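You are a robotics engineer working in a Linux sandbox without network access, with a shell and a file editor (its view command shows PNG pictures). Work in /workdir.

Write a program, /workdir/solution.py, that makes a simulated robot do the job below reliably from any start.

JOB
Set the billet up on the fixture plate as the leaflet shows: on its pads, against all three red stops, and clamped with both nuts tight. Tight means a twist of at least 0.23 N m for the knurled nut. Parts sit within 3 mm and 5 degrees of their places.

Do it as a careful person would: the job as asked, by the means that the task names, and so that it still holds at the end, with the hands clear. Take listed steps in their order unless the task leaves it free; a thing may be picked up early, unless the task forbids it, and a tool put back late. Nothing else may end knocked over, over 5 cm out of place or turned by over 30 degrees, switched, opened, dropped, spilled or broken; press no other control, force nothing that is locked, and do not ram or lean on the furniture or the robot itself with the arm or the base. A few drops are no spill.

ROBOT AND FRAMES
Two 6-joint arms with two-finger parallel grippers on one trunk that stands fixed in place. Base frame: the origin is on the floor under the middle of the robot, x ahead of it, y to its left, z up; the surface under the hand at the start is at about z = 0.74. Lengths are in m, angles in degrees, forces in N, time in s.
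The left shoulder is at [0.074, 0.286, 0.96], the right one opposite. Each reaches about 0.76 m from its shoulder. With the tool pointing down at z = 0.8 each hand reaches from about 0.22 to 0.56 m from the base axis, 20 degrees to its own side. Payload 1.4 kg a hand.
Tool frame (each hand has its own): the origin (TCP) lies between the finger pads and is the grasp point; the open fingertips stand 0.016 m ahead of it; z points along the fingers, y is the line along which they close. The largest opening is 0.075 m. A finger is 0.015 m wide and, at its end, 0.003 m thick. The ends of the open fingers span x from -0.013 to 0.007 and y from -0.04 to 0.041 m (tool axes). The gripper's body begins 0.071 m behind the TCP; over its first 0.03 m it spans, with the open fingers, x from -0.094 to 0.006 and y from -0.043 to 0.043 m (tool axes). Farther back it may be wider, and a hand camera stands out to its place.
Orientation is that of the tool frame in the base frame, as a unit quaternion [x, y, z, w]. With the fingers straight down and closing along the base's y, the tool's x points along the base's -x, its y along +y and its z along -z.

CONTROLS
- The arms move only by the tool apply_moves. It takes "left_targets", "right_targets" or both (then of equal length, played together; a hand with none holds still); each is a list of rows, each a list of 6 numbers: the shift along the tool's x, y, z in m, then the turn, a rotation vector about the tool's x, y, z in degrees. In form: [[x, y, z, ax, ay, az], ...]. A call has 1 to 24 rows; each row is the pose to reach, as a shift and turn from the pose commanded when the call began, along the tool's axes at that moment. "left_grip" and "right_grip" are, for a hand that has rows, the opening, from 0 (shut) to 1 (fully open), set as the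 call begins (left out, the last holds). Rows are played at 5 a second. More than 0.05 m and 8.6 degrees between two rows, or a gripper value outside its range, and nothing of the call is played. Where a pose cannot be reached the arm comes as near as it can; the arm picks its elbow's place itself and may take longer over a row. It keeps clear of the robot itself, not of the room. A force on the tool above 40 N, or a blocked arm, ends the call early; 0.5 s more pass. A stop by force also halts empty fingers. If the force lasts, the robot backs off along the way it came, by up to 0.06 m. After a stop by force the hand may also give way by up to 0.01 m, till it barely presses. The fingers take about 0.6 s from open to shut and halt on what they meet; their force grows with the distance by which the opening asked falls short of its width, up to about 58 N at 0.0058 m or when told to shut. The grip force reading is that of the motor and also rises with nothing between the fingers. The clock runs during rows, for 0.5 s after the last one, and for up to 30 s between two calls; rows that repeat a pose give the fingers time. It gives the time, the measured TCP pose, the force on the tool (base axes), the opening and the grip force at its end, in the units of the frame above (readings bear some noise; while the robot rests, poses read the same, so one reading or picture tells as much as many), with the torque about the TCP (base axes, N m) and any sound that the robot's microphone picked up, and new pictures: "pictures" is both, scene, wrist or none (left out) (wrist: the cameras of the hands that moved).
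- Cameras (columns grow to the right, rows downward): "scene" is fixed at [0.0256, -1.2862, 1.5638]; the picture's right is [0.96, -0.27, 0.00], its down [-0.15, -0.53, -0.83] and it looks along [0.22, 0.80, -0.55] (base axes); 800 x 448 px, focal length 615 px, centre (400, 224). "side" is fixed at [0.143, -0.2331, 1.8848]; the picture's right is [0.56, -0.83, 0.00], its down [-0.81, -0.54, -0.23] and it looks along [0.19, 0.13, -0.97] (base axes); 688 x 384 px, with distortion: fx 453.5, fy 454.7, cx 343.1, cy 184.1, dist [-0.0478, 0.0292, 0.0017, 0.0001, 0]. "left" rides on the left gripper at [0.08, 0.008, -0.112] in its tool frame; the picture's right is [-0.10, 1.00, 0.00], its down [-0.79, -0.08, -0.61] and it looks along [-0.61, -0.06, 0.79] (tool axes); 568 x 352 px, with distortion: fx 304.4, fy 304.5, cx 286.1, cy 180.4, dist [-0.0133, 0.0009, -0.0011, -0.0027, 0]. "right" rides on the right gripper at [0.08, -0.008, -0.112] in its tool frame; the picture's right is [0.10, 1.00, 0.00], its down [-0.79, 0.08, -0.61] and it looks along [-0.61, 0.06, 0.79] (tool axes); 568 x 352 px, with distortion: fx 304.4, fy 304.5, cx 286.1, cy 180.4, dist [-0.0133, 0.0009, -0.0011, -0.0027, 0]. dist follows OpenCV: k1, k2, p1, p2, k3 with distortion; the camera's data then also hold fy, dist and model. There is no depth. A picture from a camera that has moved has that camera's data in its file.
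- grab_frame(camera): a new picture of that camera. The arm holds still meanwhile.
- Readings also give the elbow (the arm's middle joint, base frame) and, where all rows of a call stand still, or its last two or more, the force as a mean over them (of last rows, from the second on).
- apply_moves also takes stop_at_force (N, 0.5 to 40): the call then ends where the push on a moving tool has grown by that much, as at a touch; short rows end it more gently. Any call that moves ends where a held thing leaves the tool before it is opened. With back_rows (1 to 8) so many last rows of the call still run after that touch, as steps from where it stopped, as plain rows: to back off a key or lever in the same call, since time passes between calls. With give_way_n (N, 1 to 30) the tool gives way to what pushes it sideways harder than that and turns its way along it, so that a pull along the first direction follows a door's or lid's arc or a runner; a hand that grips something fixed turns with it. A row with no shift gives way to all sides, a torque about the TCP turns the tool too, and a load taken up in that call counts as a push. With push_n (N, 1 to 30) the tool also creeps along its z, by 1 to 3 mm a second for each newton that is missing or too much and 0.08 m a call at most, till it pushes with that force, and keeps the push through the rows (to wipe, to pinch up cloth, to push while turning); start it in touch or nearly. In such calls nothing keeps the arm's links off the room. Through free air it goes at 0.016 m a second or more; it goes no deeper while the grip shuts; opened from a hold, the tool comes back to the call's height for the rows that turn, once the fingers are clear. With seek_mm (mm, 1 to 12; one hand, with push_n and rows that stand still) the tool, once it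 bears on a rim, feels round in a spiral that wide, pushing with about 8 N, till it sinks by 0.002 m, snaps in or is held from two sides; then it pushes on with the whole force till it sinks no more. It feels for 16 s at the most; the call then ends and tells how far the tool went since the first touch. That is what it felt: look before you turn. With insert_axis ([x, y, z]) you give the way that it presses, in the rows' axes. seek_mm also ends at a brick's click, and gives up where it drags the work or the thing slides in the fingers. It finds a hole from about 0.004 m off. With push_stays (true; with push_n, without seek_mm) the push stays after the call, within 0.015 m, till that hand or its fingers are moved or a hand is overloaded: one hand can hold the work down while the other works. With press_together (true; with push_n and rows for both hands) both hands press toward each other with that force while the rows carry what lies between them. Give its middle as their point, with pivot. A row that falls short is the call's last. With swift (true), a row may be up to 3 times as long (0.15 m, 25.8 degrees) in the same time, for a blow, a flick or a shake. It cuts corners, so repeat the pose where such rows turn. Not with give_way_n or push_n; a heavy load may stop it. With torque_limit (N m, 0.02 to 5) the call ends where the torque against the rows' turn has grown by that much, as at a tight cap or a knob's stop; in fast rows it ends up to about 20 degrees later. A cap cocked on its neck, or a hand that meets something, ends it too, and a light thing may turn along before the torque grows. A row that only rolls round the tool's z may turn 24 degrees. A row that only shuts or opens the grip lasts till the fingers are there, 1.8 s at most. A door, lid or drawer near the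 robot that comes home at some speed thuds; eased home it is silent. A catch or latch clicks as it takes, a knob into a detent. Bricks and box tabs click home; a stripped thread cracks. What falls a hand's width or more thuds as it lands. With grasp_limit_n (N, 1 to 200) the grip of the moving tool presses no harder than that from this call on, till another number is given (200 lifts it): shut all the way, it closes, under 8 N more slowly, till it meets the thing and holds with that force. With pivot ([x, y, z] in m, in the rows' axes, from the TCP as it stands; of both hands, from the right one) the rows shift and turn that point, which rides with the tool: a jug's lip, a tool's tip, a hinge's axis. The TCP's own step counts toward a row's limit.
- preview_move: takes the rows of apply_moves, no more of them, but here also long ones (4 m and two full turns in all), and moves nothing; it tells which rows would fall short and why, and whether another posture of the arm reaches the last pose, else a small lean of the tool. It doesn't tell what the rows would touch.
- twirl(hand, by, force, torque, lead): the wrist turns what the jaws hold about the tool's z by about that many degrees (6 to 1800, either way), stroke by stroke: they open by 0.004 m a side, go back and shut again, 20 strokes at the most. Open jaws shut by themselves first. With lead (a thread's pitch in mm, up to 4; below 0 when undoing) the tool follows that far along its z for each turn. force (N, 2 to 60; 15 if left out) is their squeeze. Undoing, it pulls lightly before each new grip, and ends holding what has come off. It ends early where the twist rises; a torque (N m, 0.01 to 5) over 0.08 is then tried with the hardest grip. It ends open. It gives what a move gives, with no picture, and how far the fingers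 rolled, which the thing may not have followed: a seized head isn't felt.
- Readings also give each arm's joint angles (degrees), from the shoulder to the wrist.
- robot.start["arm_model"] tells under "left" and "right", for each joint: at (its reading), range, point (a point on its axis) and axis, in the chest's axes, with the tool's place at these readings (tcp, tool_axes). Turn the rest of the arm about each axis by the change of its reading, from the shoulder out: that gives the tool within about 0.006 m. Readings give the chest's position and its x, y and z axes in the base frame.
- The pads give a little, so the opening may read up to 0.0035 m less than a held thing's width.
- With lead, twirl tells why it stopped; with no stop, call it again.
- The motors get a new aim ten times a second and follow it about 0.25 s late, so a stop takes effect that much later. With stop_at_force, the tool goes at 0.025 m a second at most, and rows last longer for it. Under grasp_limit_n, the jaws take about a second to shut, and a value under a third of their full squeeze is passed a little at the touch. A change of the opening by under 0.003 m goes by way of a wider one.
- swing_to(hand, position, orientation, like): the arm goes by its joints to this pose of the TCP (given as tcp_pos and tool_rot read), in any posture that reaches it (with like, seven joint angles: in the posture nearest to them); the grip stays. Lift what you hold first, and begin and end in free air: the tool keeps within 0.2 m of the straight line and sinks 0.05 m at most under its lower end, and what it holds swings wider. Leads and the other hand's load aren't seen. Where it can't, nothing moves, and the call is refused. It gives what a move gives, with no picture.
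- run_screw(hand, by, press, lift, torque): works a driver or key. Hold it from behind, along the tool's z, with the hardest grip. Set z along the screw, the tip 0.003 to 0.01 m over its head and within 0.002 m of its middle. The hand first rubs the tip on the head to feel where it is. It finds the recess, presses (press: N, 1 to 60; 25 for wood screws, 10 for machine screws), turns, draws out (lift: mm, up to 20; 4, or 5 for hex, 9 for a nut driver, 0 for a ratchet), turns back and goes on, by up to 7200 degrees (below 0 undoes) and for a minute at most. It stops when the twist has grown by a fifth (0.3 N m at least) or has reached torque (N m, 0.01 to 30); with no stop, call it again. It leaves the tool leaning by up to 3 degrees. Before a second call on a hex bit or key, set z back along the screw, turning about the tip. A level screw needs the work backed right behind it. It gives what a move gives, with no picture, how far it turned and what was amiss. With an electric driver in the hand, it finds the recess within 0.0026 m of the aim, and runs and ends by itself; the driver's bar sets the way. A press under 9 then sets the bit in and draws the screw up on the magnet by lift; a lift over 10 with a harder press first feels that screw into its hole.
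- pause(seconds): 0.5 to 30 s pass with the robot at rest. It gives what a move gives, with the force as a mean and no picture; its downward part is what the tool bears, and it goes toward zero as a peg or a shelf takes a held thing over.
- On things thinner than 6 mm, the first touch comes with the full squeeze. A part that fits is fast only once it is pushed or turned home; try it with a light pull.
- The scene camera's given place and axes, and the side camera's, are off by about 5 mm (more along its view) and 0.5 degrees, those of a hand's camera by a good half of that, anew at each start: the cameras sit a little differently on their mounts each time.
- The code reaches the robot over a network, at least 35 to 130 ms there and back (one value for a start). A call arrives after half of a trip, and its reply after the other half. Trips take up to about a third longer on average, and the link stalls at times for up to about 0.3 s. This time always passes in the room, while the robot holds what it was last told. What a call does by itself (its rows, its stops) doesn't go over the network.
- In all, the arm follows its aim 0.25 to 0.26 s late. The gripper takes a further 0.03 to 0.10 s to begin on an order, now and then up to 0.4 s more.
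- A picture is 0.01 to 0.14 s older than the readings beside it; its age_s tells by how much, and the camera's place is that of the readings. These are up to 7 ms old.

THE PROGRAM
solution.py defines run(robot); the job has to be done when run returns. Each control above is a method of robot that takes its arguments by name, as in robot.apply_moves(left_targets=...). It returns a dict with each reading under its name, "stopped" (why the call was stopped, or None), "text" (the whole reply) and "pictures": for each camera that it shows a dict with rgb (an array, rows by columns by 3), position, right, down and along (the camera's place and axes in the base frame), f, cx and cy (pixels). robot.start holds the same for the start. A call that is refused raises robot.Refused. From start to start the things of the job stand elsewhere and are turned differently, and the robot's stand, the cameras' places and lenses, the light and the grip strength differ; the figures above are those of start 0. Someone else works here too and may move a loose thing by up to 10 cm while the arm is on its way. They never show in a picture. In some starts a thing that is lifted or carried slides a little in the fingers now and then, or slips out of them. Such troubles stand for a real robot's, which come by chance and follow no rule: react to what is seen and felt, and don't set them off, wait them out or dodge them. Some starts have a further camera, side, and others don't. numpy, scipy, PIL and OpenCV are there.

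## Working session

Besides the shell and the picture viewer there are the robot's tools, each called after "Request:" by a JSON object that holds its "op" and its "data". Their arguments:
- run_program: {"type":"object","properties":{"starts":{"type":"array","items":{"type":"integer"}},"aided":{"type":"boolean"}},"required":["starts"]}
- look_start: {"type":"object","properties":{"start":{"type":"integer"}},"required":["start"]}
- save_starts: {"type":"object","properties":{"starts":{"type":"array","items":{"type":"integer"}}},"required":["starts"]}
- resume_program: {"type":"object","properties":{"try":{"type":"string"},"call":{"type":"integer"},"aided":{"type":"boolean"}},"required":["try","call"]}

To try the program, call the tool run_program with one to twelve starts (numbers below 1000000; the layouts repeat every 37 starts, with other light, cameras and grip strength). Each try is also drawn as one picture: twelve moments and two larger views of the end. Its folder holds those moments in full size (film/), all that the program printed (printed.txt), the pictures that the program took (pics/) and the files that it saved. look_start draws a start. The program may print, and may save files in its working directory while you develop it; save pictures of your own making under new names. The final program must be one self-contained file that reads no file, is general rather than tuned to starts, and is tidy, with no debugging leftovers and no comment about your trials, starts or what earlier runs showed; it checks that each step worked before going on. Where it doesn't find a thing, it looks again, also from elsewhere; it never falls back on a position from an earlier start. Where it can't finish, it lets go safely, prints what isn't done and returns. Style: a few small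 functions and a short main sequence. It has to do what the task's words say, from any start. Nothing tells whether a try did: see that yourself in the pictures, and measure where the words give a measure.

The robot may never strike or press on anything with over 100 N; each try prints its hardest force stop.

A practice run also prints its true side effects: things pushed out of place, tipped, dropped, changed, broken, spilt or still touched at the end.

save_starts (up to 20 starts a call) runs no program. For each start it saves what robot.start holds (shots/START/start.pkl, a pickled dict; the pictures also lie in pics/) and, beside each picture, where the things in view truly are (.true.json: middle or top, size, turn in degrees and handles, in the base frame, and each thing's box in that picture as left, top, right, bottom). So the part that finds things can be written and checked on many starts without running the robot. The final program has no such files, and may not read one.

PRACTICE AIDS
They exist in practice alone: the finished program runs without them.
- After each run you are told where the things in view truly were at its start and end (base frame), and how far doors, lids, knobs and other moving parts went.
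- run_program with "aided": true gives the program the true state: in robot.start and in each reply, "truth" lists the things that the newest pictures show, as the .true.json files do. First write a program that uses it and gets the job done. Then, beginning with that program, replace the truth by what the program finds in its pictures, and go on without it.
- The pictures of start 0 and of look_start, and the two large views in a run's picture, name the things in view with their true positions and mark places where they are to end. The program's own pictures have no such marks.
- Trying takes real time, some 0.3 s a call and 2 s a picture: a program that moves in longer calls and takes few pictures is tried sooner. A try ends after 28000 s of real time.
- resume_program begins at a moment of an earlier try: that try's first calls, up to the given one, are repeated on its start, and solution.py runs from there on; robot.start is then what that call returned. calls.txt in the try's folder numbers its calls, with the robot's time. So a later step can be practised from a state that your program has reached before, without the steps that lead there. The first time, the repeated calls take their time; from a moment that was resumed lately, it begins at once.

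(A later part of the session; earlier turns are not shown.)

```bash
cd /workdir && cat src/a_geom.py src/b_view.py src/c_arm.py
```

```text
import functools
import itertools

import cv2
import numpy as np
from scipy.linalg import null_space
from scipy.optimize import least_squares
from scipy.spatial import ConvexHull
from scipy.spatial.transform import Rotation

# ---------------------------------------------------------------- geometry

UP = np.array([0.0, 0.0, 1.0])


def turn(axis, degrees):
    """Rotation matrix about the x, y or z axis."""
    c, s = np.cos(np.radians(degrees)), np.sin(np.radians(degrees))
    i, j = {"x": (1, 2), "y": (2, 0), "z": (0, 1)}[axis]
    m = np.eye(3)
    m[i, i], m[i, j], m[j, i], m[j, j] = c, -s, s, c
    return m


def pose(position=(0, 0, 0), rotation=np.eye(3)):
    m = np.eye(4)
    m[:3, :3], m[:3, 3] = rotation, position
    return m


def twist(v):
    """Pose from a shift (m) and a rotation vector (degrees)."""
    return pose(v[:3], cv2.Rodrigues(np.radians(v[3:6]))[0])


def untwist(m):
    return np.r_[m[:3, 3], Rotation.from_matrix(m[:3, :3]).as_rotvec(degrees=True)]


def inv(m):
    return pose(-m[:3, :3].T @ m[:3, 3], m[:3, :3].T)


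def apply(m, points):
    return np.asarray(points, float) @ m[:3, :3].T + m[:3, 3]


def raised(m, height):
    return pose(UP * height) @ m


def heading(v):
    return np.degrees(np.arctan2(v[1], v[0]))


def wrap(degrees):
    return (degrees + 180) % 360 - 180


def ramp(value, zero, one):
    return np.clip((value - zero) / (one - zero), 0, 1)


def pointing(yaw, pitch=0.0, roll=0.0):
    """Tool axes: fingers down, the camera facing `yaw`, the fingertips swung ahead by `pitch`."""
    return turn("z", yaw) @ turn("x", roll) @ turn("y", 180 - pitch)


# ---------------------------------------------------------------- arm kinematics

UPPER_ARM, FOREARM, ELBOW_BEND = 0.264, np.hypot(0.245, 0.06), np.degrees(np.arctan2(0.06, 0.245))
WRIST, HAND = 0.0736, np.array([0.044, 0.0, 0.1665])
JOINT_LOW = np.array([-140, -80, 29, -85, -85, -114])
JOINT_HIGH = np.array([140, 115, 165, 86, 85, 114])
INWARD = 83  # degrees that an arm may swing toward the other before it meets the trunk


def forward(base, q):
    """Tool pose at the joint angles q."""
    slope = np.radians([q[1], q[1] + q[2] - ELBOW_BEND, q[1] + q[2] + q[3]])
    links = np.array([UPPER_ARM, FOREARM, WRIST])
    wrist = base + turn("z", q[0]) @ [0.02 + links @ np.sin(slope), 0, links @ np.cos(slope)]
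    axes = turn("z", q[0]) @ turn("y", q[1] + q[2] + q[3]) @ turn("x", q[4]) @ turn("z", q[5])
    return pose(wrist + axes @ HAND, axes)


def inverse(base, tool):
    """Joint angles for a tool pose; the elbow's angle falls under its range when out of reach."""
    wrist = tool[:3, 3] - tool[:3, :3] @ HAND - base
    swing = heading(wrist)
    axes = turn("z", -swing) @ tool[:3, :3]
    slope = np.arctan2(axes[0, 2], axes[2, 2]) % (2 * np.pi)
    out = np.hypot(*wrist[:2]) - 0.02 - WRIST * np.sin(slope)
    up = wrist[2] - WRIST * np.cos(slope)
    cosine = (out**2 + up**2 - UPPER_ARM**2 - FOREARM**2) / (2 * UPPER_ARM * FOREARM)
    bend = np.arccos(np.clip(cosine, -1, 1))
    lift = np.degrees(np.arctan2(out, up) - np.arctan2(FOREARM * np.sin(bend), UPPER_ARM + FOREARM * np.cos(bend)))
    elbow = np.degrees(bend) + ELBOW_BEND - 1000 * max(cosine - 1, 0)
    return np.array([swing, lift, elbow, np.degrees(slope) - lift - elbow,
                     -np.degrees(np.arcsin(axes[1, 2])), heading(axes[1, 1::-1])])


# ---------------------------------------------------------------- pictures and the plate

TABLE, PLATE_TOP, PITCH = 0.74, 0.765, 0.02
PAD_HOLES = [(0.0, -0.04), (0.02, 0.04), (-0.02, 0.04)]
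STOP_HOLES = [(0.04, -0.04), (0.04, 0.02), (0.0, 0.06)]
HEEL_HOLES = [(0.0, -0.12), (0.0, 0.12)]
STUDS = [(0.0, -0.08), (0.0, 0.08)]
BOLTS = list(itertools.product((-0.06, 0.06), (-0.14, 0.14)))
GRID = [(round(i * PITCH, 2), round(j * PITCH, 2)) for i in range(-3, 4) for j in range(-7, 8)]
PLUGS = np.array([p for p in GRID if p not in PAD_HOLES + STOP_HOLES + HEEL_HOLES + STUDS + BOLTS])


def blur(image, sigma):
    return cv2.GaussianBlur(image, (0, 0), sigma)


def tones(rgb):
    """How light, how green and how warm each pixel is."""
    red, green, blue = cv2.split(np.log(rgb.astype(np.float32) + 12))
    return (red + green + blue) / 3, green - (red + blue) / 2, red - blue


class View:
    """One undistorted picture with the pose of its camera."""

    def __init__(self, picture):
        self.lens = np.array([[picture["f"], 0, picture["cx"]], [0, picture.get("fy", picture["f"]), picture["cy"]], [0, 0, 1.0]])
        self.rgb = cv2.undistort(np.ascontiguousarray(picture["rgb"]), self.lens, np.array(picture.get("dist", np.zeros(5)), float))
        axes = Rotation.from_matrix(np.transpose([picture["right"], picture["down"], picture["along"]]))
        self.pose = pose(picture["position"], axes.as_matrix())

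    @property
    def eye(self):
        return self.pose[:3, 3]

    def slopes(self):
        """How light and colour change along the picture's columns and rows."""
        image = blur(self.rgb.astype(np.float32) + 12, 0.8)
        around = blur(image, 2.5)
        mixes = np.float32([[1 / 3, 1 / 3, 1 / 3], [-1.25, 2.5, -1.25], [1.5, 0, -1.5]])
        return [cv2.Sobel(image, -1, *axis, scale=1 / 8) / around @ mixes.T for axis in ((1, 0), (0, 1))]

    def project(self, points, camera=None):
        local = apply(inv(self.pose if camera is None else camera), points) @ self.lens.T
        return local[..., :2] / np.maximum(local[..., 2:], 1e-3)

    def at_height(self, pixels, z):
        """Where the rays through these pixels meet the level z."""
        rays = np.insert(np.asarray(pixels, float), 2, 1, axis=-1) @ np.linalg.inv(self.lens).T @ self.pose[:3, :3].T
        return self.pose[:3, 3] + rays * (z - self.pose[2, 3]) / np.minimum(rays[..., 2:], -1e-3)

    def flat(self, image, frame, half, step, camera=None):
        """The image as it lies on the x-y plane of `frame`; NaN where the camera does not see it."""
        m = inv(self.pose if camera is None else camera) @ frame
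        warp = self.lens @ m[:3, [1, 0, 3]] @ [[step, 0, -half[1]], [0, step, -half[0]], [0, 0, 1]]
        rows, columns = (round(2 * h / step) + 1 for h in half)
        out = cv2.warpPerspective(image, warp, (columns, rows), flags=cv2.INTER_LINEAR | cv2.WARP_INVERSE_MAP, borderValue=np.nan)
        out[warp[2, 0] * np.arange(columns) + warp[2, 1] * np.arange(rows)[:, None] + warp[2, 2] < 0.01] = np.nan
        return out


def guess_plate(view):
    """Rough pose of the plate from its pattern of plugs and rings, and how well that matched."""
    step, centre, half = 0.002, np.array([0.42, -0.05, PLATE_TOP]), np.array([0.26, 0.36])
    warm = np.nan_to_num(view.flat(tones(view.rgb)[2], pose(centre), half, step))
    warm = np.clip(blur(warm, 1.5) - blur(warm, 5), -0.1, 0.3)
    found = []
    for yaw in range(-24, 25, 3):
        pattern = np.zeros((121, 181), np.float32)
        for points, value, radius in ((PLUGS, -0.15, 2), (PAD_HOLES + STOP_HOLES, 1, 4)):
            for x, y in np.array(points) @ turn("z", yaw)[:2, :2].T / step:
                cv2.circle(pattern, (round(y) + 90, round(x) + 60), radius, value, -1)
        match = cv2.filter2D(warm, -1, blur(pattern, 1.5) - blur(pattern, 5))
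        spot = np.array(np.unravel_index(match.argmax(), match.shape)) * step - half
        found.append((match.max(), pose(centre + [*spot, 0], turn("z", yaw))))
    return max(found, key=lambda f: f[0])


def find_plugs(view, plate, camera, search):
    """The blue plugs seen within `search` of where they are expected: their places and pixels."""
    step, half = 0.0005, np.array([0.08, 0.16])
    cold = -view.flat(tones(view.rgb)[2], plate, half, step, camera)
    radius = np.hypot(*np.mgrid[-16:17, -16:17]) * step
    disc, area = np.clip((0.00475 - radius) / step, 0, 1), 1.0 * (radius < 0.008)
    rim = area * (radius > 0.005)
    hidden = cv2.filter2D(np.isnan(cold).astype(np.float32), -1, area) > 0.5
    cold = blur(np.nan_to_num(cold), 1.5)
    match = cv2.filter2D(cold, -1, disc / disc.sum() - rim / rim.sum())
    mean, square = (cv2.filter2D(c, -1, area / area.sum()) for c in (cold, cold**2))
    clean = ~hidden & (match > 0.03) & (match**2 > 2.5 * (square - mean**2))
    n, places, seen = round(search / step), [], []
    for plug in PLUGS:
        i, j = np.round((plug + half) / step).astype(int)
        window = match[i - n:i + n + 1, j - n:j + n + 1]
        a, b = np.unravel_index(window.argmax(), window.shape)
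        if 0 < a < 2 * n and 0 < b < 2 * n and clean[i + a - n, j + b - n]:
            peak = [(s[0] - s[2]) / (2 * (s[0] - 2 * s[1] + s[2]) - 1e-9) for s in (window[a - 1:a + 2, b], window[a, b - 1:b + 2])]
            places.append([*plug, 0])
            seen.append([*(plug + (np.array([a, b]) - n + peak) * step), 0])
    places, seen = (apply(plate, np.reshape(p, (-1, 3))) for p in (places, seen))
    return places, view.project(seen, camera)


def sight_plate(view, plate, searches=(0.006, 0.003), doubt=(0.003, 0.5)):
    """The camera's pose as the plate's plugs tell it, and their number; (None, 0) with too few."""
    pivot = pose([0, 0, 0.14])
    camera = lambda v: view.pose @ pivot @ twist(v) @ inv(pivot)
    change, scale = np.zeros(6), np.repeat(doubt, 3)
    for search in searches:
        places, pixels = find_plugs(view, plate, camera(change), search)
        if len(places) < 6:
            return None, 0
        for noise in (1.5, 0.3):
            fit = least_squares(lambda v: np.r_[(view.project(places, camera(v)) - pixels).ravel() / noise, v / scale],
                                change, loss="cauchy", x_scale=scale, ftol=1e-4)
            change = fit.x
    good = np.sum(np.hypot(*fit.fun[:-6].reshape(-1, 2).T) < 2.5)
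    return (camera(change), good) if good >= max(6, 0.7 * len(places)) else (None, 0)


# ---------------------------------------------------------------- one arm

FULL_OPENING = 0.075
BACKLASH = np.array([0.13, 0.02, 0.01, 0.02, 0.06, 0.07])
# An arm's model: the joints' offsets (6) and sag (4), the camera's shift and turn (6), the base's shift and tilt (5).
MODEL_GUESS = np.r_[0, 0.7, 0, 0, 0, 0, 0.37, 0.05, 1.0, -0.6, np.zeros(6), 0, 0, 0, 0, -1.1]
MODEL_DOUBT = np.r_[[0.6] * 3, [3.0] * 3, 0.1, [0.2] * 3, [0.004] * 3, [0.4] * 3, [0.006] * 3, 0.2, 0.4]
FINGERTIPS = np.array([[0.0057, -0.0387, 0.0153], [0.0057, 0.0387, 0.0153]])


class Trouble(Exception):
    """A step did not work."""


def joint_errors(q, model):
    """How far the joints truly stand from their readings: fixed offsets, and sag under the arm's weight."""
    loads = np.sin(np.radians([q[1], q[1] + q[2] - ELBOW_BEND, q[1] + q[2] + q[3], q[4]]))
    return model[:6] + np.r_[0, model[6:10] * loads, 0]


class Arm:
    """An arm with its hand and camera. Poses are true ones: `model` leads from the readings to them."""

    def __init__(self, robot, side):
        self.robot, self.side = robot, side
        self.base = np.array([0.06, 0.3 if side == "left" else -0.3, 0.96])
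        self.adopt(MODEL_GUESS)
        self.sightings, self.tips = [], None
        self.q, self.lag, self.bias = np.zeros(6), np.zeros(6), np.zeros(6)
        self.note(robot.start)
        self.aim, self.home = self.read, self.polar(-35, 0.25, 1.0, 10)
        self.parked, self.astray = False, True
        self.mount = inv(self.read) @ View(robot.start["pictures"][side]).pose

    def adopt(self, model):
        self.model, self.unfoot = model, inv(self.footing(model))

    def note(self, reply):
        self.reply = reply
        self.read = pose(self.reading("tcp_pos"), Rotation.from_quat(self.reading("tool_rot")).as_matrix())
        q = inverse(self.base, self.read)
        self.q, self.lag = q, np.clip(self.lag + q - self.q, -BACKLASH, BACKLASH)
        return reply

    def reading(self, name):
        return self.reply[f"{self.side}_{name}"]

    def polar(self, inward, radius, height, pitch):
        """A pose of the tool at this angle toward the robot's middle and this distance from the arm's base."""
        yaw = -inward * np.sign(self.base[1])
        return pose(self.base * [1, 1, 0] + turn("z", yaw) @ [radius, 0, height], pointing(yaw, pitch))

    def footing(self, model):
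        return pose(self.base) @ twist(np.r_[model[16:], 0]) @ pose(-self.base)

    def tool_at(self, q, model):
        return self.footing(model) @ forward(self.base, q + joint_errors(q, model))

    def mount_of(self, model):
        return pose(model[10:13]) @ self.mount @ twist(np.r_[0, 0, 0, model[13:16]])

    @property
    def tool(self):
        return self.tool_at(self.q - self.lag, self.model)

    def joints(self, tool):
        """The readings at which the tool is at this pose."""
        q = inverse(self.base, self.unfoot @ tool)
        return q - joint_errors(q - joint_errors(q, self.model), self.model)

    def room(self, tool):
        """Degrees by which the tightest joint is within its range at this pose."""
        q = self.joints(tool)
        return min(np.min(q - JOINT_LOW), np.min(JOINT_HIGH - q), INWARD + q[0] * np.sign(self.base[1]))

    def play(self, path, opening=None, **options):
        """Runs through these joint angles in one call; tells whether it got to the end."""
        aims = [forward(self.base, q + self.bias) for q in path]
        options[f"{self.side}_targets"] = [untwist(inv(self.aim) @ aim).tolist() for aim in aims]
        if opening is not None:
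            options[f"{self.side}_grip"] = min(opening / FULL_OPENING, 1.0)
        reply = self.note(self.robot.apply_moves(**options))
        arrived = not reply["stopped"] and "out of reach" not in reply["text"]
        self.aim, self.astray = (aims[-1], self.astray) if arrived else (self.read, True)
        return arrived

    def regain_aim(self):
        """After a stop the commanded pose is known only roughly: this sets it anew, in free air."""
        if self.astray:
            reply = self.note(self.robot.swing_to(hand=self.side, position=self.aim[:3, 3].tolist(), like=self.reading("joint angles"),
                                                  orientation=Rotation.from_matrix(self.aim[:3, :3]).as_quat().tolist()))
            self.astray = bool(reply["stopped"])
        return not self.astray

    @property
    def goal(self):
        """The joint angles that were last asked for."""
        return inverse(self.base, self.aim) - self.bias

    @property
    def target(self):
        return self.tool_at(self.goal, self.model)

    def glide(self, tools, step=0.035, **options):
        """Passes through these poses at an even pace of `step` a row."""
        path = np.array([self.goal] + [self.joints(tool) for tool in tools])
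        tools = [forward(self.base, q) for q in path]
        moves = np.array([untwist(inv(a) @ b) for a, b in zip(tools, tools[1:])])
        way = np.r_[0, np.cumsum(np.maximum(np.linalg.norm(moves[:, :3], axis=1) / step, np.linalg.norm(moves[:, 3:], axis=1) / 6))]
        marks = np.linspace(0, way[-1], int(way[-1]) + 2)[1:]
        rows = np.transpose([np.interp(marks, way, joint) for joint in path.T])
        return all(self.play(rows[i:i + 24], **options) for i in range(0, len(rows), 24))

    def within_reach(self, tool):
        """The same place, with the fingers swung outward as far as the joints' ranges demand."""
        outward = turn("z", heading(tool[:3, 3] - self.base))
        for lean in range(0, 60):
            leaning = pose(tool[:3, 3], outward @ turn("y", -lean) @ outward.T @ tool[:3, :3])
            if self.room(leaning) > 0:
                return leaning
        return tool

    def line(self, tool, step=0.01, **options):
        """Moves the tool straight to a pose."""
        start = self.target
        way = untwist(inv(start) @ tool)
        return self.glide([self.within_reach(start @ twist(way * k)) for k in np.linspace(0, 1, 7)[1:]], step, **options)

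    def arc(self, start, end):
        """The poses between two others as the joints turn evenly, never under the lower of the two."""
        first, last, floor = self.joints(start), self.joints(end), min(start[2, 3], end[2, 3])
        tools = [self.tool_at(q, self.model) for q in np.linspace(first, last, int(np.abs(last - first).max() / 4) + 2)]
        return [self.within_reach(raised(tool, max(floor - tool[2, 3], 0))) for tool in tools[1:]]

    def swing(self, tool):
        return self.glide(self.arc(self.target, self.within_reach(tool)))

    def settle(self, tool, tolerance=0.0008, tries=6):
        """Lowers the tool to a pose, anew and with a better aim until the soft joints have come there."""
        for attempt in range(tries):
            if attempt:
                self.bias = np.clip(self.bias + 0.7 * (self.joints(tool) - self.q + self.lag), -2, 2)
            self.glide([self.within_reach(raised(tool, 0.009)), tool], 0.0025)
            log(settle=attempt, side=self.side, bias=self.bias, miss=(self.tool - tool)[:3, 3], tol=tolerance)
            if np.linalg.norm((self.tool - tool)[:3, 3] * [1, 1, 0.6]) < tolerance:
                return

    def grip(self, opening, **options):
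        self.play([self.goal] * 3, opening, **options)

    def holds(self, width):
        return -0.0045 < self.reading("opening") - width < 0.002 + width / 12 and self.reading("grip_force") > 5

    def look(self):
        self.play([self.goal], pictures="wrist")
        view = View(self.reply["pictures"][self.side])
        view.arm, view.q, view.opening = self, self.q - self.lag, self.reading("opening")
        return self.locate(view)

    def locate(self, view):
        view.tool = self.tool_at(view.q, self.model)
        view.pose = view.tool @ self.mount_of(self.model)
        return view

    def sight(self, view, plate, searches, doubt):
        """Keeps the view for calibrating if it shows the plate well."""
        camera, plugs = sight_plate(view, plate, searches, doubt)
        if plugs >= 20:
            self.sightings.append((view, inv(plate) @ camera))


# ---------------------------------------------------------------- calibration on the plate

def find_fingertips(views, mount):
    """Pixels of the two open fingertips: all else differs from view to view."""
    image = np.percentile([view.rgb.mean(axis=2) for view in views], 70, axis=0).astype(np.float32)
    tips = []
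    for tip in FINGERTIPS:
        end, root = views[0].project([tip, tip + [0, 0.003 * np.sign(tip[1]), -0.036]], mount)
        corner = np.round(end).astype(int) - 24
        window = cv2.resize(image[corner[1]:corner[1] + 48, corner[0]:corner[0] + 48], None, fx=4, fy=4, interpolation=cv2.INTER_CUBIC)
        dark = (np.argwhere(window < np.mean(np.percentile(window, [5, 70])))[:, ::-1] + 0.5) / 4 - 0.5 + corner
        reach = dark @ (end - root) / np.linalg.norm(end - root)
        tips.append(dark[reach > reach.max() - 2].mean(axis=0))
    return np.array(tips)


def calibrate(arms, plate):
    """Fits both arms' models and the plate's pose to the sightings; gives that pose."""
    pivot, noise = pose([0, 0, 0.14]), np.repeat([0.0008, 0.15], 3)
    plate_at = lambda x: pose([x[0], x[1], PLATE_TOP], turn("z", x[2]))

    def misfit(x):
        parts = []
        for arm, model in zip(arms, x[3:].reshape(2, -1)):
            mount = arm.mount_of(model)
            parts += [untwist(inv(plate_at(x) @ seen @ pivot) @ arm.tool_at(view.q, model) @ mount @ pivot) / noise
                      for view, seen in arm.sightings]
            parts += [(arm.sightings[0][0].project(FINGERTIPS, mount) - arm.tips).ravel() / 0.7, (model - MODEL_GUESS) / MODEL_DOUBT]
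        return np.concatenate(parts)

    x = np.r_[plate[:2, 3], heading(plate[:, 0]), MODEL_GUESS, MODEL_GUESS]
    for scale in (20, 2):
        x = least_squares(misfit, x, x_scale=np.r_[0.01, 0.01, 2, MODEL_DOUBT, MODEL_DOUBT], loss="soft_l1", f_scale=scale, ftol=1e-3).x
    for arm, model in zip(arms, x[3:].reshape(2, -1)):
        arm.adopt(model)
    return plate_at(x)
```

```bash
cd /workdir && cat src/d_shapes.py src/e_fit.py src/f_parts.py src/g_find.py
```

```text
# ---------------------------------------------------------------- shapes

class Solid:
    """A convex body (corners in mm): its bounding planes, and points along its edges with the faces that meet there."""

    def __init__(self, corners):
        hull = ConvexHull(np.array(corners) / 1000)
        self.corners, self.planes = hull.points[hull.vertices], np.unique(hull.equations.round(6), axis=0)
        edges = []
        for i, j in zip(np.repeat(np.arange(hull.nsimplex), 3), hull.neighbors.ravel()):
            normals = hull.equations[[i, j], :3]
            if i < j and normals[0] @ normals[1] < 0.9999:
                a, b = hull.points[np.intersect1d(hull.simplices[i], hull.simplices[j])]
                n = max(round(np.linalg.norm(b - a) / 0.003), 1)
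                edges += [[a + (b - a) * (k + 0.5) / n, (b - a) / n, *normals] for k in range(n)]
        self.edges, self.faces = np.array(edges), hull.points[hull.simplices]

    def skin(self, pitch):
        """Points all over the surface."""
        points = []
        for face in self.faces:
            n = int(np.linalg.norm(face - np.roll(face, 1, axis=0), axis=1).max() / pitch) + 1
            points += [np.array([i, j, n - i - j]) / n @ face for i in range(n + 1) for j in range(n + 1 - i)]
        return np.array(points)[np.unique(np.round(np.array(points) * 2 / pitch), axis=0, return_index=True)[1]]

    def distance(self, points):
        """About how far the points lie outside the body."""
        return np.max(points @ self.planes[:, :3].T + self.planes[:, 3], axis=-1)

    def hides(self, points, eye, margin):
        """Which points the body, grown by the margin, hides from the eye."""
        depth, rate = points @ self.planes[:, :3].T + self.planes[:, 3] - margin, (eye - points) @ self.planes[:, :3].T + 1e-12
        crossing = -depth / rate
        return np.where(rate < 0, crossing, 0).max(axis=1, initial=0) < np.where(rate > 0, crossing, 1).min(axis=1)


def rod(diameter, low, high, stretch=0, x=0, y=0):
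    """An upright cylinder at x, y, or a slot if stretched along x."""
    ring = [(np.cos(a), np.sin(a)) for a in np.radians(np.arange(7.5, 360, 15))]
    return Solid([(x + (diameter * c + stretch * np.sign(c)) / 2, y + diameter * s / 2, z) for c, s in ring for z in (low, high)])


def block(xs, ys, zs):
    return Solid(list(itertools.product(xs, ys, zs)))


FINGER_SIDE = [(6.5, 16, 3), (-4.5, 14, 3), (-21.5, -8, 7), (7, -12, 7.5)], [(-21.5, -8, 7), (7, -12, 7.5), (-47.5, -46, 22), (-70, -62, 25), (9, -62, 25), (-70, -80, 25), (9, -80, 25)]
FINGERS = {side: [Solid([(x, side * y, z) for x, z, thick in part for y in (0, thick)]) for part in FINGER_SIDE] for side in (-1, 1)}
PALM = [block((-94, 10), (-50, 50), (-165, -68)), block((-70, 9), (-45, 45), (-85, -60))]
CAMERA = block((58, 100), (-24, 24), (-140, -98))


def hand_solids(opening):
    """The hand's bodies, each with its shift in the tool frame."""
    return [(solid, np.array([0, side * opening / 2, 0])) for side in FINGERS for solid in FINGERS[side]] + [(solid, np.zeros(3)) for solid in PALM]


@functools.lru_cache(maxsize=48)
def hand_mask(view):
    """0 where the hand covers the picture, else 1."""
    mask = np.ones(view.rgb.shape[:2], np.uint8)
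    for solid, shift in hand_solids(view.opening):
        corners = np.maximum(solid.corners + shift, [-1, -1, -0.1])
        cv2.fillConvexPoly(mask, cv2.convexHull(view.project(apply(view.tool, corners)).astype(np.int32)), 0)
    return cv2.erode(mask, np.ones((9, 9), np.uint8))


# ---------------------------------------------------------------- fitting a shape to the edges in pictures

def shown(points, view, blockers):
    """Which points lie in the picture, hidden neither by the hand nor by the blockers."""
    pixels = view.project(points)
    keep = np.all((pixels > 6) & (pixels < np.array(view.rgb.shape[1::-1]) - 6), axis=1)
    hand = [(solid, view.tool @ pose(shift), 0.0006) for solid, shift in hand_solids(view.opening)]
    for solid, where, margin in [(*blocker, -0.0003) for blocker in blockers] + hand:
        keep &= ~solid.hides(apply(inv(where), points), apply(inv(where), view.eye), margin)
    return keep


def outline(shape, place, view, blockers):
    """Points on the edges that the view shows of the shape, and each one's extent in the picture."""
    points, along, *normals = np.concatenate([solid.edges for solid in shape]).transpose(1, 0, 2)
    eye = apply(inv(place), view.eye)
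    first, second = (np.sum(normal * (eye - points), axis=1) > 0 for normal in normals)
    keep = (first != second) | (first & (np.sum(normals[0] * normals[1], axis=1) < 0.96))
    points, along = apply(place, points[keep]), along[keep] @ place[:3, :3].T
    keep = shown(points, view, [(solid, place) for solid in shape] + list(blockers))
    return points[keep], (view.project(points + along) - view.project(points))[keep]


def outline_length(shape, place, view, blockers=()):
    return np.linalg.norm(outline(shape, place, view, blockers)[1], axis=1).sum()


def unhidden(shape, place, view, blockers):
    """Whether the blockers leave much of the shape in view."""
    return outline_length(shape, place, view, blockers) > 20 + 0.35 * outline_length(shape, place, view)


def edge_evidence(view, points, extents):
    """For each set of points, how clearly an edge runs through them in the given directions."""
    pixels = view.project(points).astype(np.float32)
    dx, dy = (cv2.remap(slope, pixels, None, cv2.INTER_LINEAR) for slope in view.slopes())
    lengths = np.linalg.norm(extents, axis=1)
    tx, ty = (extents / lengths[:, None]).astype(np.float32).T[..., None]
    across, along = (np.sqrt(np.einsum("ijk,ijk->ij", v, v)) for v in (dx * ty - dy * tx, dx * tx + dy * ty))
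    return np.log((across + 0.015) / (0.7 * along + 0.02)) @ lengths / lengths.sum()


def fit(shape, place, view, pivot, shifts, turns=(), blockers=()):
    """The shift and the turn about `pivot`, within those given, that best fit the edges; and how clear these are."""
    points, extents = outline(shape, place, view, blockers)
    freedoms, best = np.array([np.r_[s, 0, 0, 0] for s in shifts] + [np.r_[0, 0, 0, t] for t in turns]), 0
    if np.linalg.norm(extents, axis=1).sum() < 20:
        return np.zeros(6), 0.0
    random = np.random.default_rng(0)
    for reach in (1, 0.3, 0.15, 0.08, 0.04, 0.02):
        trials = np.clip(best + reach * random.uniform(-1, 1, (100 * len(freedoms) ** 2 if reach == 1 else 60, len(freedoms))), -1, 1)
        trials[0] = best
        moves = trials @ freedoms
        turned = (points - pivot) @ Rotation.from_rotvec(-moves[:, 3:], degrees=True).as_matrix()
        scores = edge_evidence(view, turned + pivot + moves[:, None, :3], extents)
        k = np.argmax(scores - 0.03 * np.sum(trials**2, axis=1))
        best = trials[k]
    return moves[k], scores[k]


def tint(kind, place, view, blockers):
    """For a yellow or red part, how far its body has such a colour in the view (or shines); else 1."""
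    points = apply(place, kind.core)
    points = points[shown(points, view, [(solid, place) for solid in kind.shape[1:]] + list(blockers))]
    if len(points) < 15:
        return 1.0
    light, _, warm = tones(cv2.remap(view.rgb, view.project(points).astype(np.float32)[None], None, cv2.INTER_LINEAR))
    return ramp(np.mean((warm > view.arm.table[2] + 0.25) | (light > 5.45)), 0.45, 0.9)


def moved(place, pivot, move):
    return pose(pivot) @ twist(move) @ pose(-pivot) @ place


def measure(kind, place, views, reach, slack=(0.02, 0.02, 0.002), blockers=()):
    """Fits a part in each view. Gives the place where the lines of sight meet, and each view's score for clear edges there."""
    middle = apply(place, [0, 0, kind.height / 2])
    turns = [] if kind.round and abs(place[2, 2]) > 0.7 else [UP * reach * (1500 if kind.round else 700)]
    planes = np.array([null_space([middle - view.eye]).T for view in views])
    moves, scores = map(np.array, zip(*(fit(kind.shape, place, view, middle, reach * plane, turns, blockers) for view, plane in zip(views, planes))))
    if kind.warm:
        scores = scores * [tint(kind, moved(place, middle, move), view, blockers) for move, view in zip(moves, views)]
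    across, misses = planes.transpose(0, 2, 1) @ planes, 0
    errors = np.array([0.05 * np.sum((view.eye - middle) ** 2) for view in views])
    for _ in range(6):
        weights = np.maximum(scores, 0.01) ** 2 / (errors**2 + misses**2)
        firmness = np.diag(np.power(slack, -2)) + np.tensordot(weights, across, 1)
        shift = np.linalg.solve(firmness, np.einsum("i,ijk,ik->j", weights, across, moves[:, :3]))
        misses = np.linalg.norm(np.einsum("ijk,ik->ij", across, moves[:, :3] - shift), axis=1)
    spin = np.average(moves[:, 3:], axis=0, weights=weights)
    return moved(place, middle, np.r_[shift, spin]), scores * np.exp(-(misses / (0.003 + errors)) ** 2)


# ---------------------------------------------------------------- the parts and their seats

class Kind:
    """A kind of part; its frame is at the middle of its underside. Sizes are given in mm.

    width: between the fingers; low: height of the fingertips on it; along: where along its length it may be gripped;
    entry: how far over its seat it first has to fit; drop: how far over its seat it is let go;
    seats: x, y, z and turn on the plate; spins: the turns that leave it the same; warm: whether it is yellow or red.
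    """

    def __init__(self, name, shape, width=0, low=0, entry=0, seats=(), spins=range(0, 360, 15), along=(0,), drop=0, warm=False):
        self.name, self.shape, self.spins, self.along, self.warm = name, shape, spins, along, warm
        self.width, self.low, self.entry, self.drop = np.array([width, low, entry, drop]) / 1000
        self.seats = [pose([x, y, z / 1000], turn("z", yaw)) for x, y, z, yaw in seats]
        self.corners = np.concatenate([solid.corners for solid in shape])
        self.skin = np.concatenate([solid.skin(0.008) for solid in shape]) if width else None
        self.core = 0.7 * shape[0].skin(0.005) + 0.3 * shape[0].corners.mean(axis=0) if warm else None
        self.height, self.round = self.corners[:, 2].max(), len(spins) > 2

    def laid(self, spot, tilt):
        """The part's place when it rests at this tilt with its main body over the spot."""
        axes = turn("y", tilt)
        return spot @ pose([-axes[0, 2] * self.shape[0].corners[:, 2].mean(), 0, -np.min(self.corners @ axes[2])], axes)

    def like(self, place, other):
        """The same place, with the part turned about its own axis to match another place as far as it is symmetric."""
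        spin = inv(place) @ other
        spin = heading([spin[0, 0] + spin[1, 1], spin[1, 0] - spin[0, 1]])
        return place @ pose(rotation=turn("z", spin if self.round else min(self.spins, key=lambda s: abs(wrap(s - spin)))))


def peg(name, width, height, low, holes, **more):
    return Kind(name, [rod(width, 13, height), rod(8, 0, 13)], width, low, 13, [(*hole, -13, 0) for hole in holes], **more)


STRAP_SIDE = [(-47, 0), (47, 0), (47, 4.5), (32.5, 12), (-47, 12)]
PAD = peg("pad", 16, 27, 17, PAD_HOLES, warm=True)
STOP = peg("stop", 16, 45, 28, STOP_HOLES, along=(0, 7), warm=True)
PILLAR = peg("heel pillar", 20, 57, 39, HEEL_HOLES, along=(0, 8))
BILLET = Kind("billet", [block((-52, 52), (-28, 28), (0, 30))], 56, 14, 18, [(0.004, 0, 14, 90)], (0, 180), along=(0, -35, 35))
STRAP = Kind("strap", [Solid([(x, y, z) for x, z in STRAP_SIDE for y in (-13, 13)]), rod(9, 12, 12.1, 4, 5.5)], 26, 2.5, 26,
             [(0, -0.0855, 44, 90), (0, 0.0855, 44, -90)], (0,), along=(-3, -28, 22))
WASHER = Kind("washer", [rod(23, 0, 5), rod(9.5, 5, 5.1)], 23, -2, 14, [(*stud, 56, 0) for stud in STUDS], drop=4)
NUT = Kind("nut", [rod(29.5, 10, 20), rod(16, 0, 10), rod(8.5, 20, 20.1)], 29.5, 8, 9, [(*stud, 61, 0) for stud in STUDS], warm=True)
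PEGS = PAD, STOP, PILLAR
STEPS = PAD, STOP, BILLET, PILLAR, STRAP, WASHER, NUT

RACK = Kind("rack", [block((-70, 70), (-70, 70), (0, 20))], 140, 0, 0, [(0, 0, 7, 0)], (0, 180))
STAND = Kind("washer stand", [block((-50, 50), (-22, 22), (0, 6))], 44, 0, 0, [(0, 0, 18, 0)], (0, 180))
PLATE = Kind("plate", [block((-75, 75), (-150, 150), (-25, 0))]
             + [rod(size, 0, top, y=1000 * y) for _, y in STUDS for size, top in ((15, 7), (8, 70))])
LEAFLET = Kind("leaflet", [block((15 * k - 4, 200), (-215, 215), (0, 26 * k + 20)) for k in range(11)])
TRUNK = Kind("trunk", [block((-100, 168), (-500, 500), (600, 853))] + [rod(100, 800, 1100, x=60, y=y) for y in (-300, 300)])


# ---------------------------------------------------------------- finding the parts

class Thing:
    def __init__(self, kind, place, score=0.0):
        self.kind, self.place, self.score, self.seated = kind, place, score, False

    @property
    def centre(self):
        return apply(self.place, [0, 0, self.kind.height / 2])

    def covers(self, point, margin=0.0):
        """Whether the thing lies at, over or under this point."""
        column = apply(inv(self.place), [[*point[:2], z] for z in np.arange(TABLE, TABLE + 0.12, 0.003)])
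        return any(solid.distance(column).min() < margin for solid in self.kind.shape)


def table_colour(views):
    """Light, green and warmth of the table top as one camera shows it."""
    pixels = np.concatenate([np.dstack(tones(v.rgb))[10:120:8, 100:460:8].reshape(-1, 3) for v in views])
    return np.median(pixels[pixels[:, 1] > np.percentile(pixels[:, 1], 70) - 0.03], axis=0)


@functools.lru_cache(maxsize=48)
def colour_maps(view):
    """How far each pixel has each of the parts' colours; NaN on the hand."""
    light, green, warm = (blur(c, 0.8) - t for c, t in zip(tones(view.rgb), view.arm.table))
    grey = ramp(green, -0.03, -0.09) * ramp(np.abs(warm + 0.02), 0.22, 0.14)
    maps = {"yellow": ramp(warm, 0.3, 0.55) * ramp(green, -0.15, -0.05), "red": ramp(green, -0.2, -0.35) * ramp(warm, 0.3, 0.6),
            "wood": ramp(np.abs(warm - 0.27), 0.17, 0.1) * ramp(np.abs(green + 0.05), 0.1, 0.06),
            "dark": grey * ramp(light, -0.1, -0.4), "grey": grey, "pale": ramp(green, -0.03, -0.07)}
    return {name: np.where(hand_mask(view) > 0, image, np.nan).astype(np.float16) for name, image in maps.items()}


def mosaic(views, colour, centre, half, step):
    """A map of one colour on the level of `centre`, mostly from the views that are nearest."""
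    total = weights = 0
    x, y = (np.linspace(c - h, c + h, round(2 * h / step) + 1, dtype=np.float32) for c, h in zip(centre, half))
    for view in views:
        image, eye = view.flat(np.float32(colour_maps(view)[colour]), pose(centre), half, step), np.float32(view.eye)
        weight = np.isfinite(image) / ((x[:, None] - eye[0]) ** 2 + (y - eye[1]) ** 2 + 0.06) ** 4
        total, weights = total + weight * np.nan_to_num(image), weights + weight
    return total / (weights + 1)


def patches(views, colour, size, centre, half, count, least=0.2):
    """The best matches for a level patch of that colour and size, with their strength."""
    step, band = 0.002, 0.004 + min(size) / 6
    image, n = mosaic(views, colour, centre, half, step), round((np.hypot(*size) / 2 + band) / step)
    grid, yaws, matches = np.dstack(np.mgrid[-n:n + 1, -n:n + 1]) * step, range(0, 180, 6) if max(size) > 0.03 else [0], []
    for yaw in yaws:
        beyond = np.max(np.abs(grid @ turn("z", yaw)[:2, :2]) - np.divide(size, 2), axis=2) if len(yaws) > 1 else np.linalg.norm(grid, axis=2) - size[0] / 2
        inside, around = beyond < 0, (beyond > step / 2) & (beyond < band + step / 2)
        matches.append(cv2.filter2D(image, -1, inside / inside.sum() - around / around.sum()))
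    best, found = np.max(matches, axis=0), []
    while len(found) < count and best.max() > least:
        i, j = np.unravel_index(best.argmax(), best.shape)
        yaw = yaws[np.argmax([match[i, j] for match in matches])]
        found.append((best.max(), pose(centre + [i * step - half[0], j * step - half[1], 0], turn("z", yaw))))
        cv2.circle(best, (int(j), int(i)), round((0.5 * size[0] + 0.4 * size[1]) / step), 0, -1)
    return found


def best_views(views, kind, place, blockers=(), count=4):
    """The nearest views that show the thing clear of the hand and of the blockers."""
    corners, good = apply(place, kind.corners), []
    for view in sorted(views, key=lambda v: np.linalg.norm(v.eye - place[:3, 3])):
        pixels = view.project(corners).astype(np.float32)[None]
        if len(good) < count and cv2.remap(hand_mask(view), pixels, None, cv2.INTER_NEAREST).mean() > (0.7 if kind.round else 0.5):
            if not blockers or unhidden(kind.shape, place, view, blockers):
                good.append(view)
    return good


def silhouettes(views, kind, resting, centre, half, count):
    """The best matches for the edges of a part that rests in this pose, shifted about; with their strength."""
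    step, n, found = 0.002, 15, []
    grid = np.dstack([*np.mgrid[-n:n, -n:n] * step, np.zeros((2 * n, 2 * n))]).reshape(-1, 1, 3)
    for x, y in itertools.product(*(np.arange(c - h + n * step, c + h, 2 * n * step) for c, h in zip(centre, half))):
        place = pose([x, y, 0]) @ resting
        outlines = [(view, *outline(kind.shape, place, view, ())) for view in best_views(views, kind, place)]
        maps = [edge_evidence(view, points + grid, extents).reshape(2 * n, -1) for view, points, extents in outlines if len(points) > 10]
        if len(maps) > 1:
            match = np.mean([cv2.dilate(image, np.ones((3, 3))) for image in maps], axis=0).ravel()
            found.append((match.max(), pose(grid[match.argmax(), 0] + [x, y, 0], turn("z", heading(resting[:, 1]) - 90))))
    return sorted(found, key=lambda f: -f[0])[:count]


def best_posture(kind, spot, tilts, views, blockers):
    """Of the ways in which a part may rest at this spot, the one with the most edges in the views, and its score."""
    def tried(place, seeing):
        place, scores = measure(kind, place, seeing, 0.007, blockers=blockers)
        return (scores - 0.6) @ [outline_length(kind.shape, place, view, blockers) for view in seeing], place, scores.mean()

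    yaws = (range(0, 360, 24) if kind in (PAD, NUT) else (0, 180)) if tilts[0] % 180 or kind is STRAP else (0,)
    places = [kind.laid(spot @ pose(rotation=turn("z", yaw)), tilt) for tilt in tilts for yaw in yaws]
    if len(places) > 4:
        places = sorted(places, key=lambda place: -tried(place, views[:1])[0])[:4]
    return max((tried(place, views) for place in places), key=lambda t: t[0])[1:]


SIGNS = {  # for each way of resting: the part's tilts, and the colour, size and height of the patch that it shows
    RACK: [((0,), "wood", (0.14, 0.14), 0.02)],
    STAND: [((0,), "wood", (0.1, 0.044), 0.006)],
    BILLET: [((0,), "grey", (0.104, 0.056), 0.03)],
    STRAP: [((0,), "dark", (0.094, 0.026), 0.009)],
    NUT: [((0,), "yellow", (0.03, 0.03), 0.017), ((180,), "yellow", (0.03, 0.03), 0.009), ((56, 90), "yellow", (0.026, 0.026), 0.014)],
    STOP: [((0, 180), "red", (0.016, 0.016), 0.036), ((90,), "red", (0.032, 0.016), 0.008)],
    PAD: [((0,), "yellow", (0.016, 0.016), 0.022), ((180,), "yellow", (0.016, 0.016), 0.009), ((90,), "yellow", (0.016, 0.016), 0.008)],
    WASHER: [((0,), "grey", (0.024, 0.024), 0.005)],
    PILLAR: [((0, 180), "grey", (0.02, 0.02), 0.057), ((90,), "grey", (0.044, 0.016), 0.016)],
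}


def find_leaflet(views, plate):
    """The leaflet's place, from its pale lower edge beyond the plate."""
    step, half, centre = 0.004, np.array([0.3, 0.45]), np.r_[plate[:2, 3] + [0.3, 0], TABLE]
    image, grid, found = mosaic(views, "pale", centre, half, step), np.dstack(np.mgrid[-60:61, -60:61]) * step, []
    for yaw in range(-30, 31, 2):
        x, y = (grid @ turn("z", yaw)[:2, :2]).transpose(2, 0, 1)
        inside, around = (x > 0) & (x < 0.03) & (abs(y) < 0.21), (abs(x) < 0.03) & (abs(y) < 0.235)
        match = cv2.filter2D(image, -1, (2.0 * inside - around) / inside.sum())[35:115]
        i, j = np.unravel_index(match.argmax(), match.shape)
        found.append((match.max(), pose(centre + [(i + 35) * step - half[0], j * step - half[1], 0], turn("z", yaw))))
    return Thing(LEAFLET, *max(found, key=lambda f: f[0])[::-1])
```

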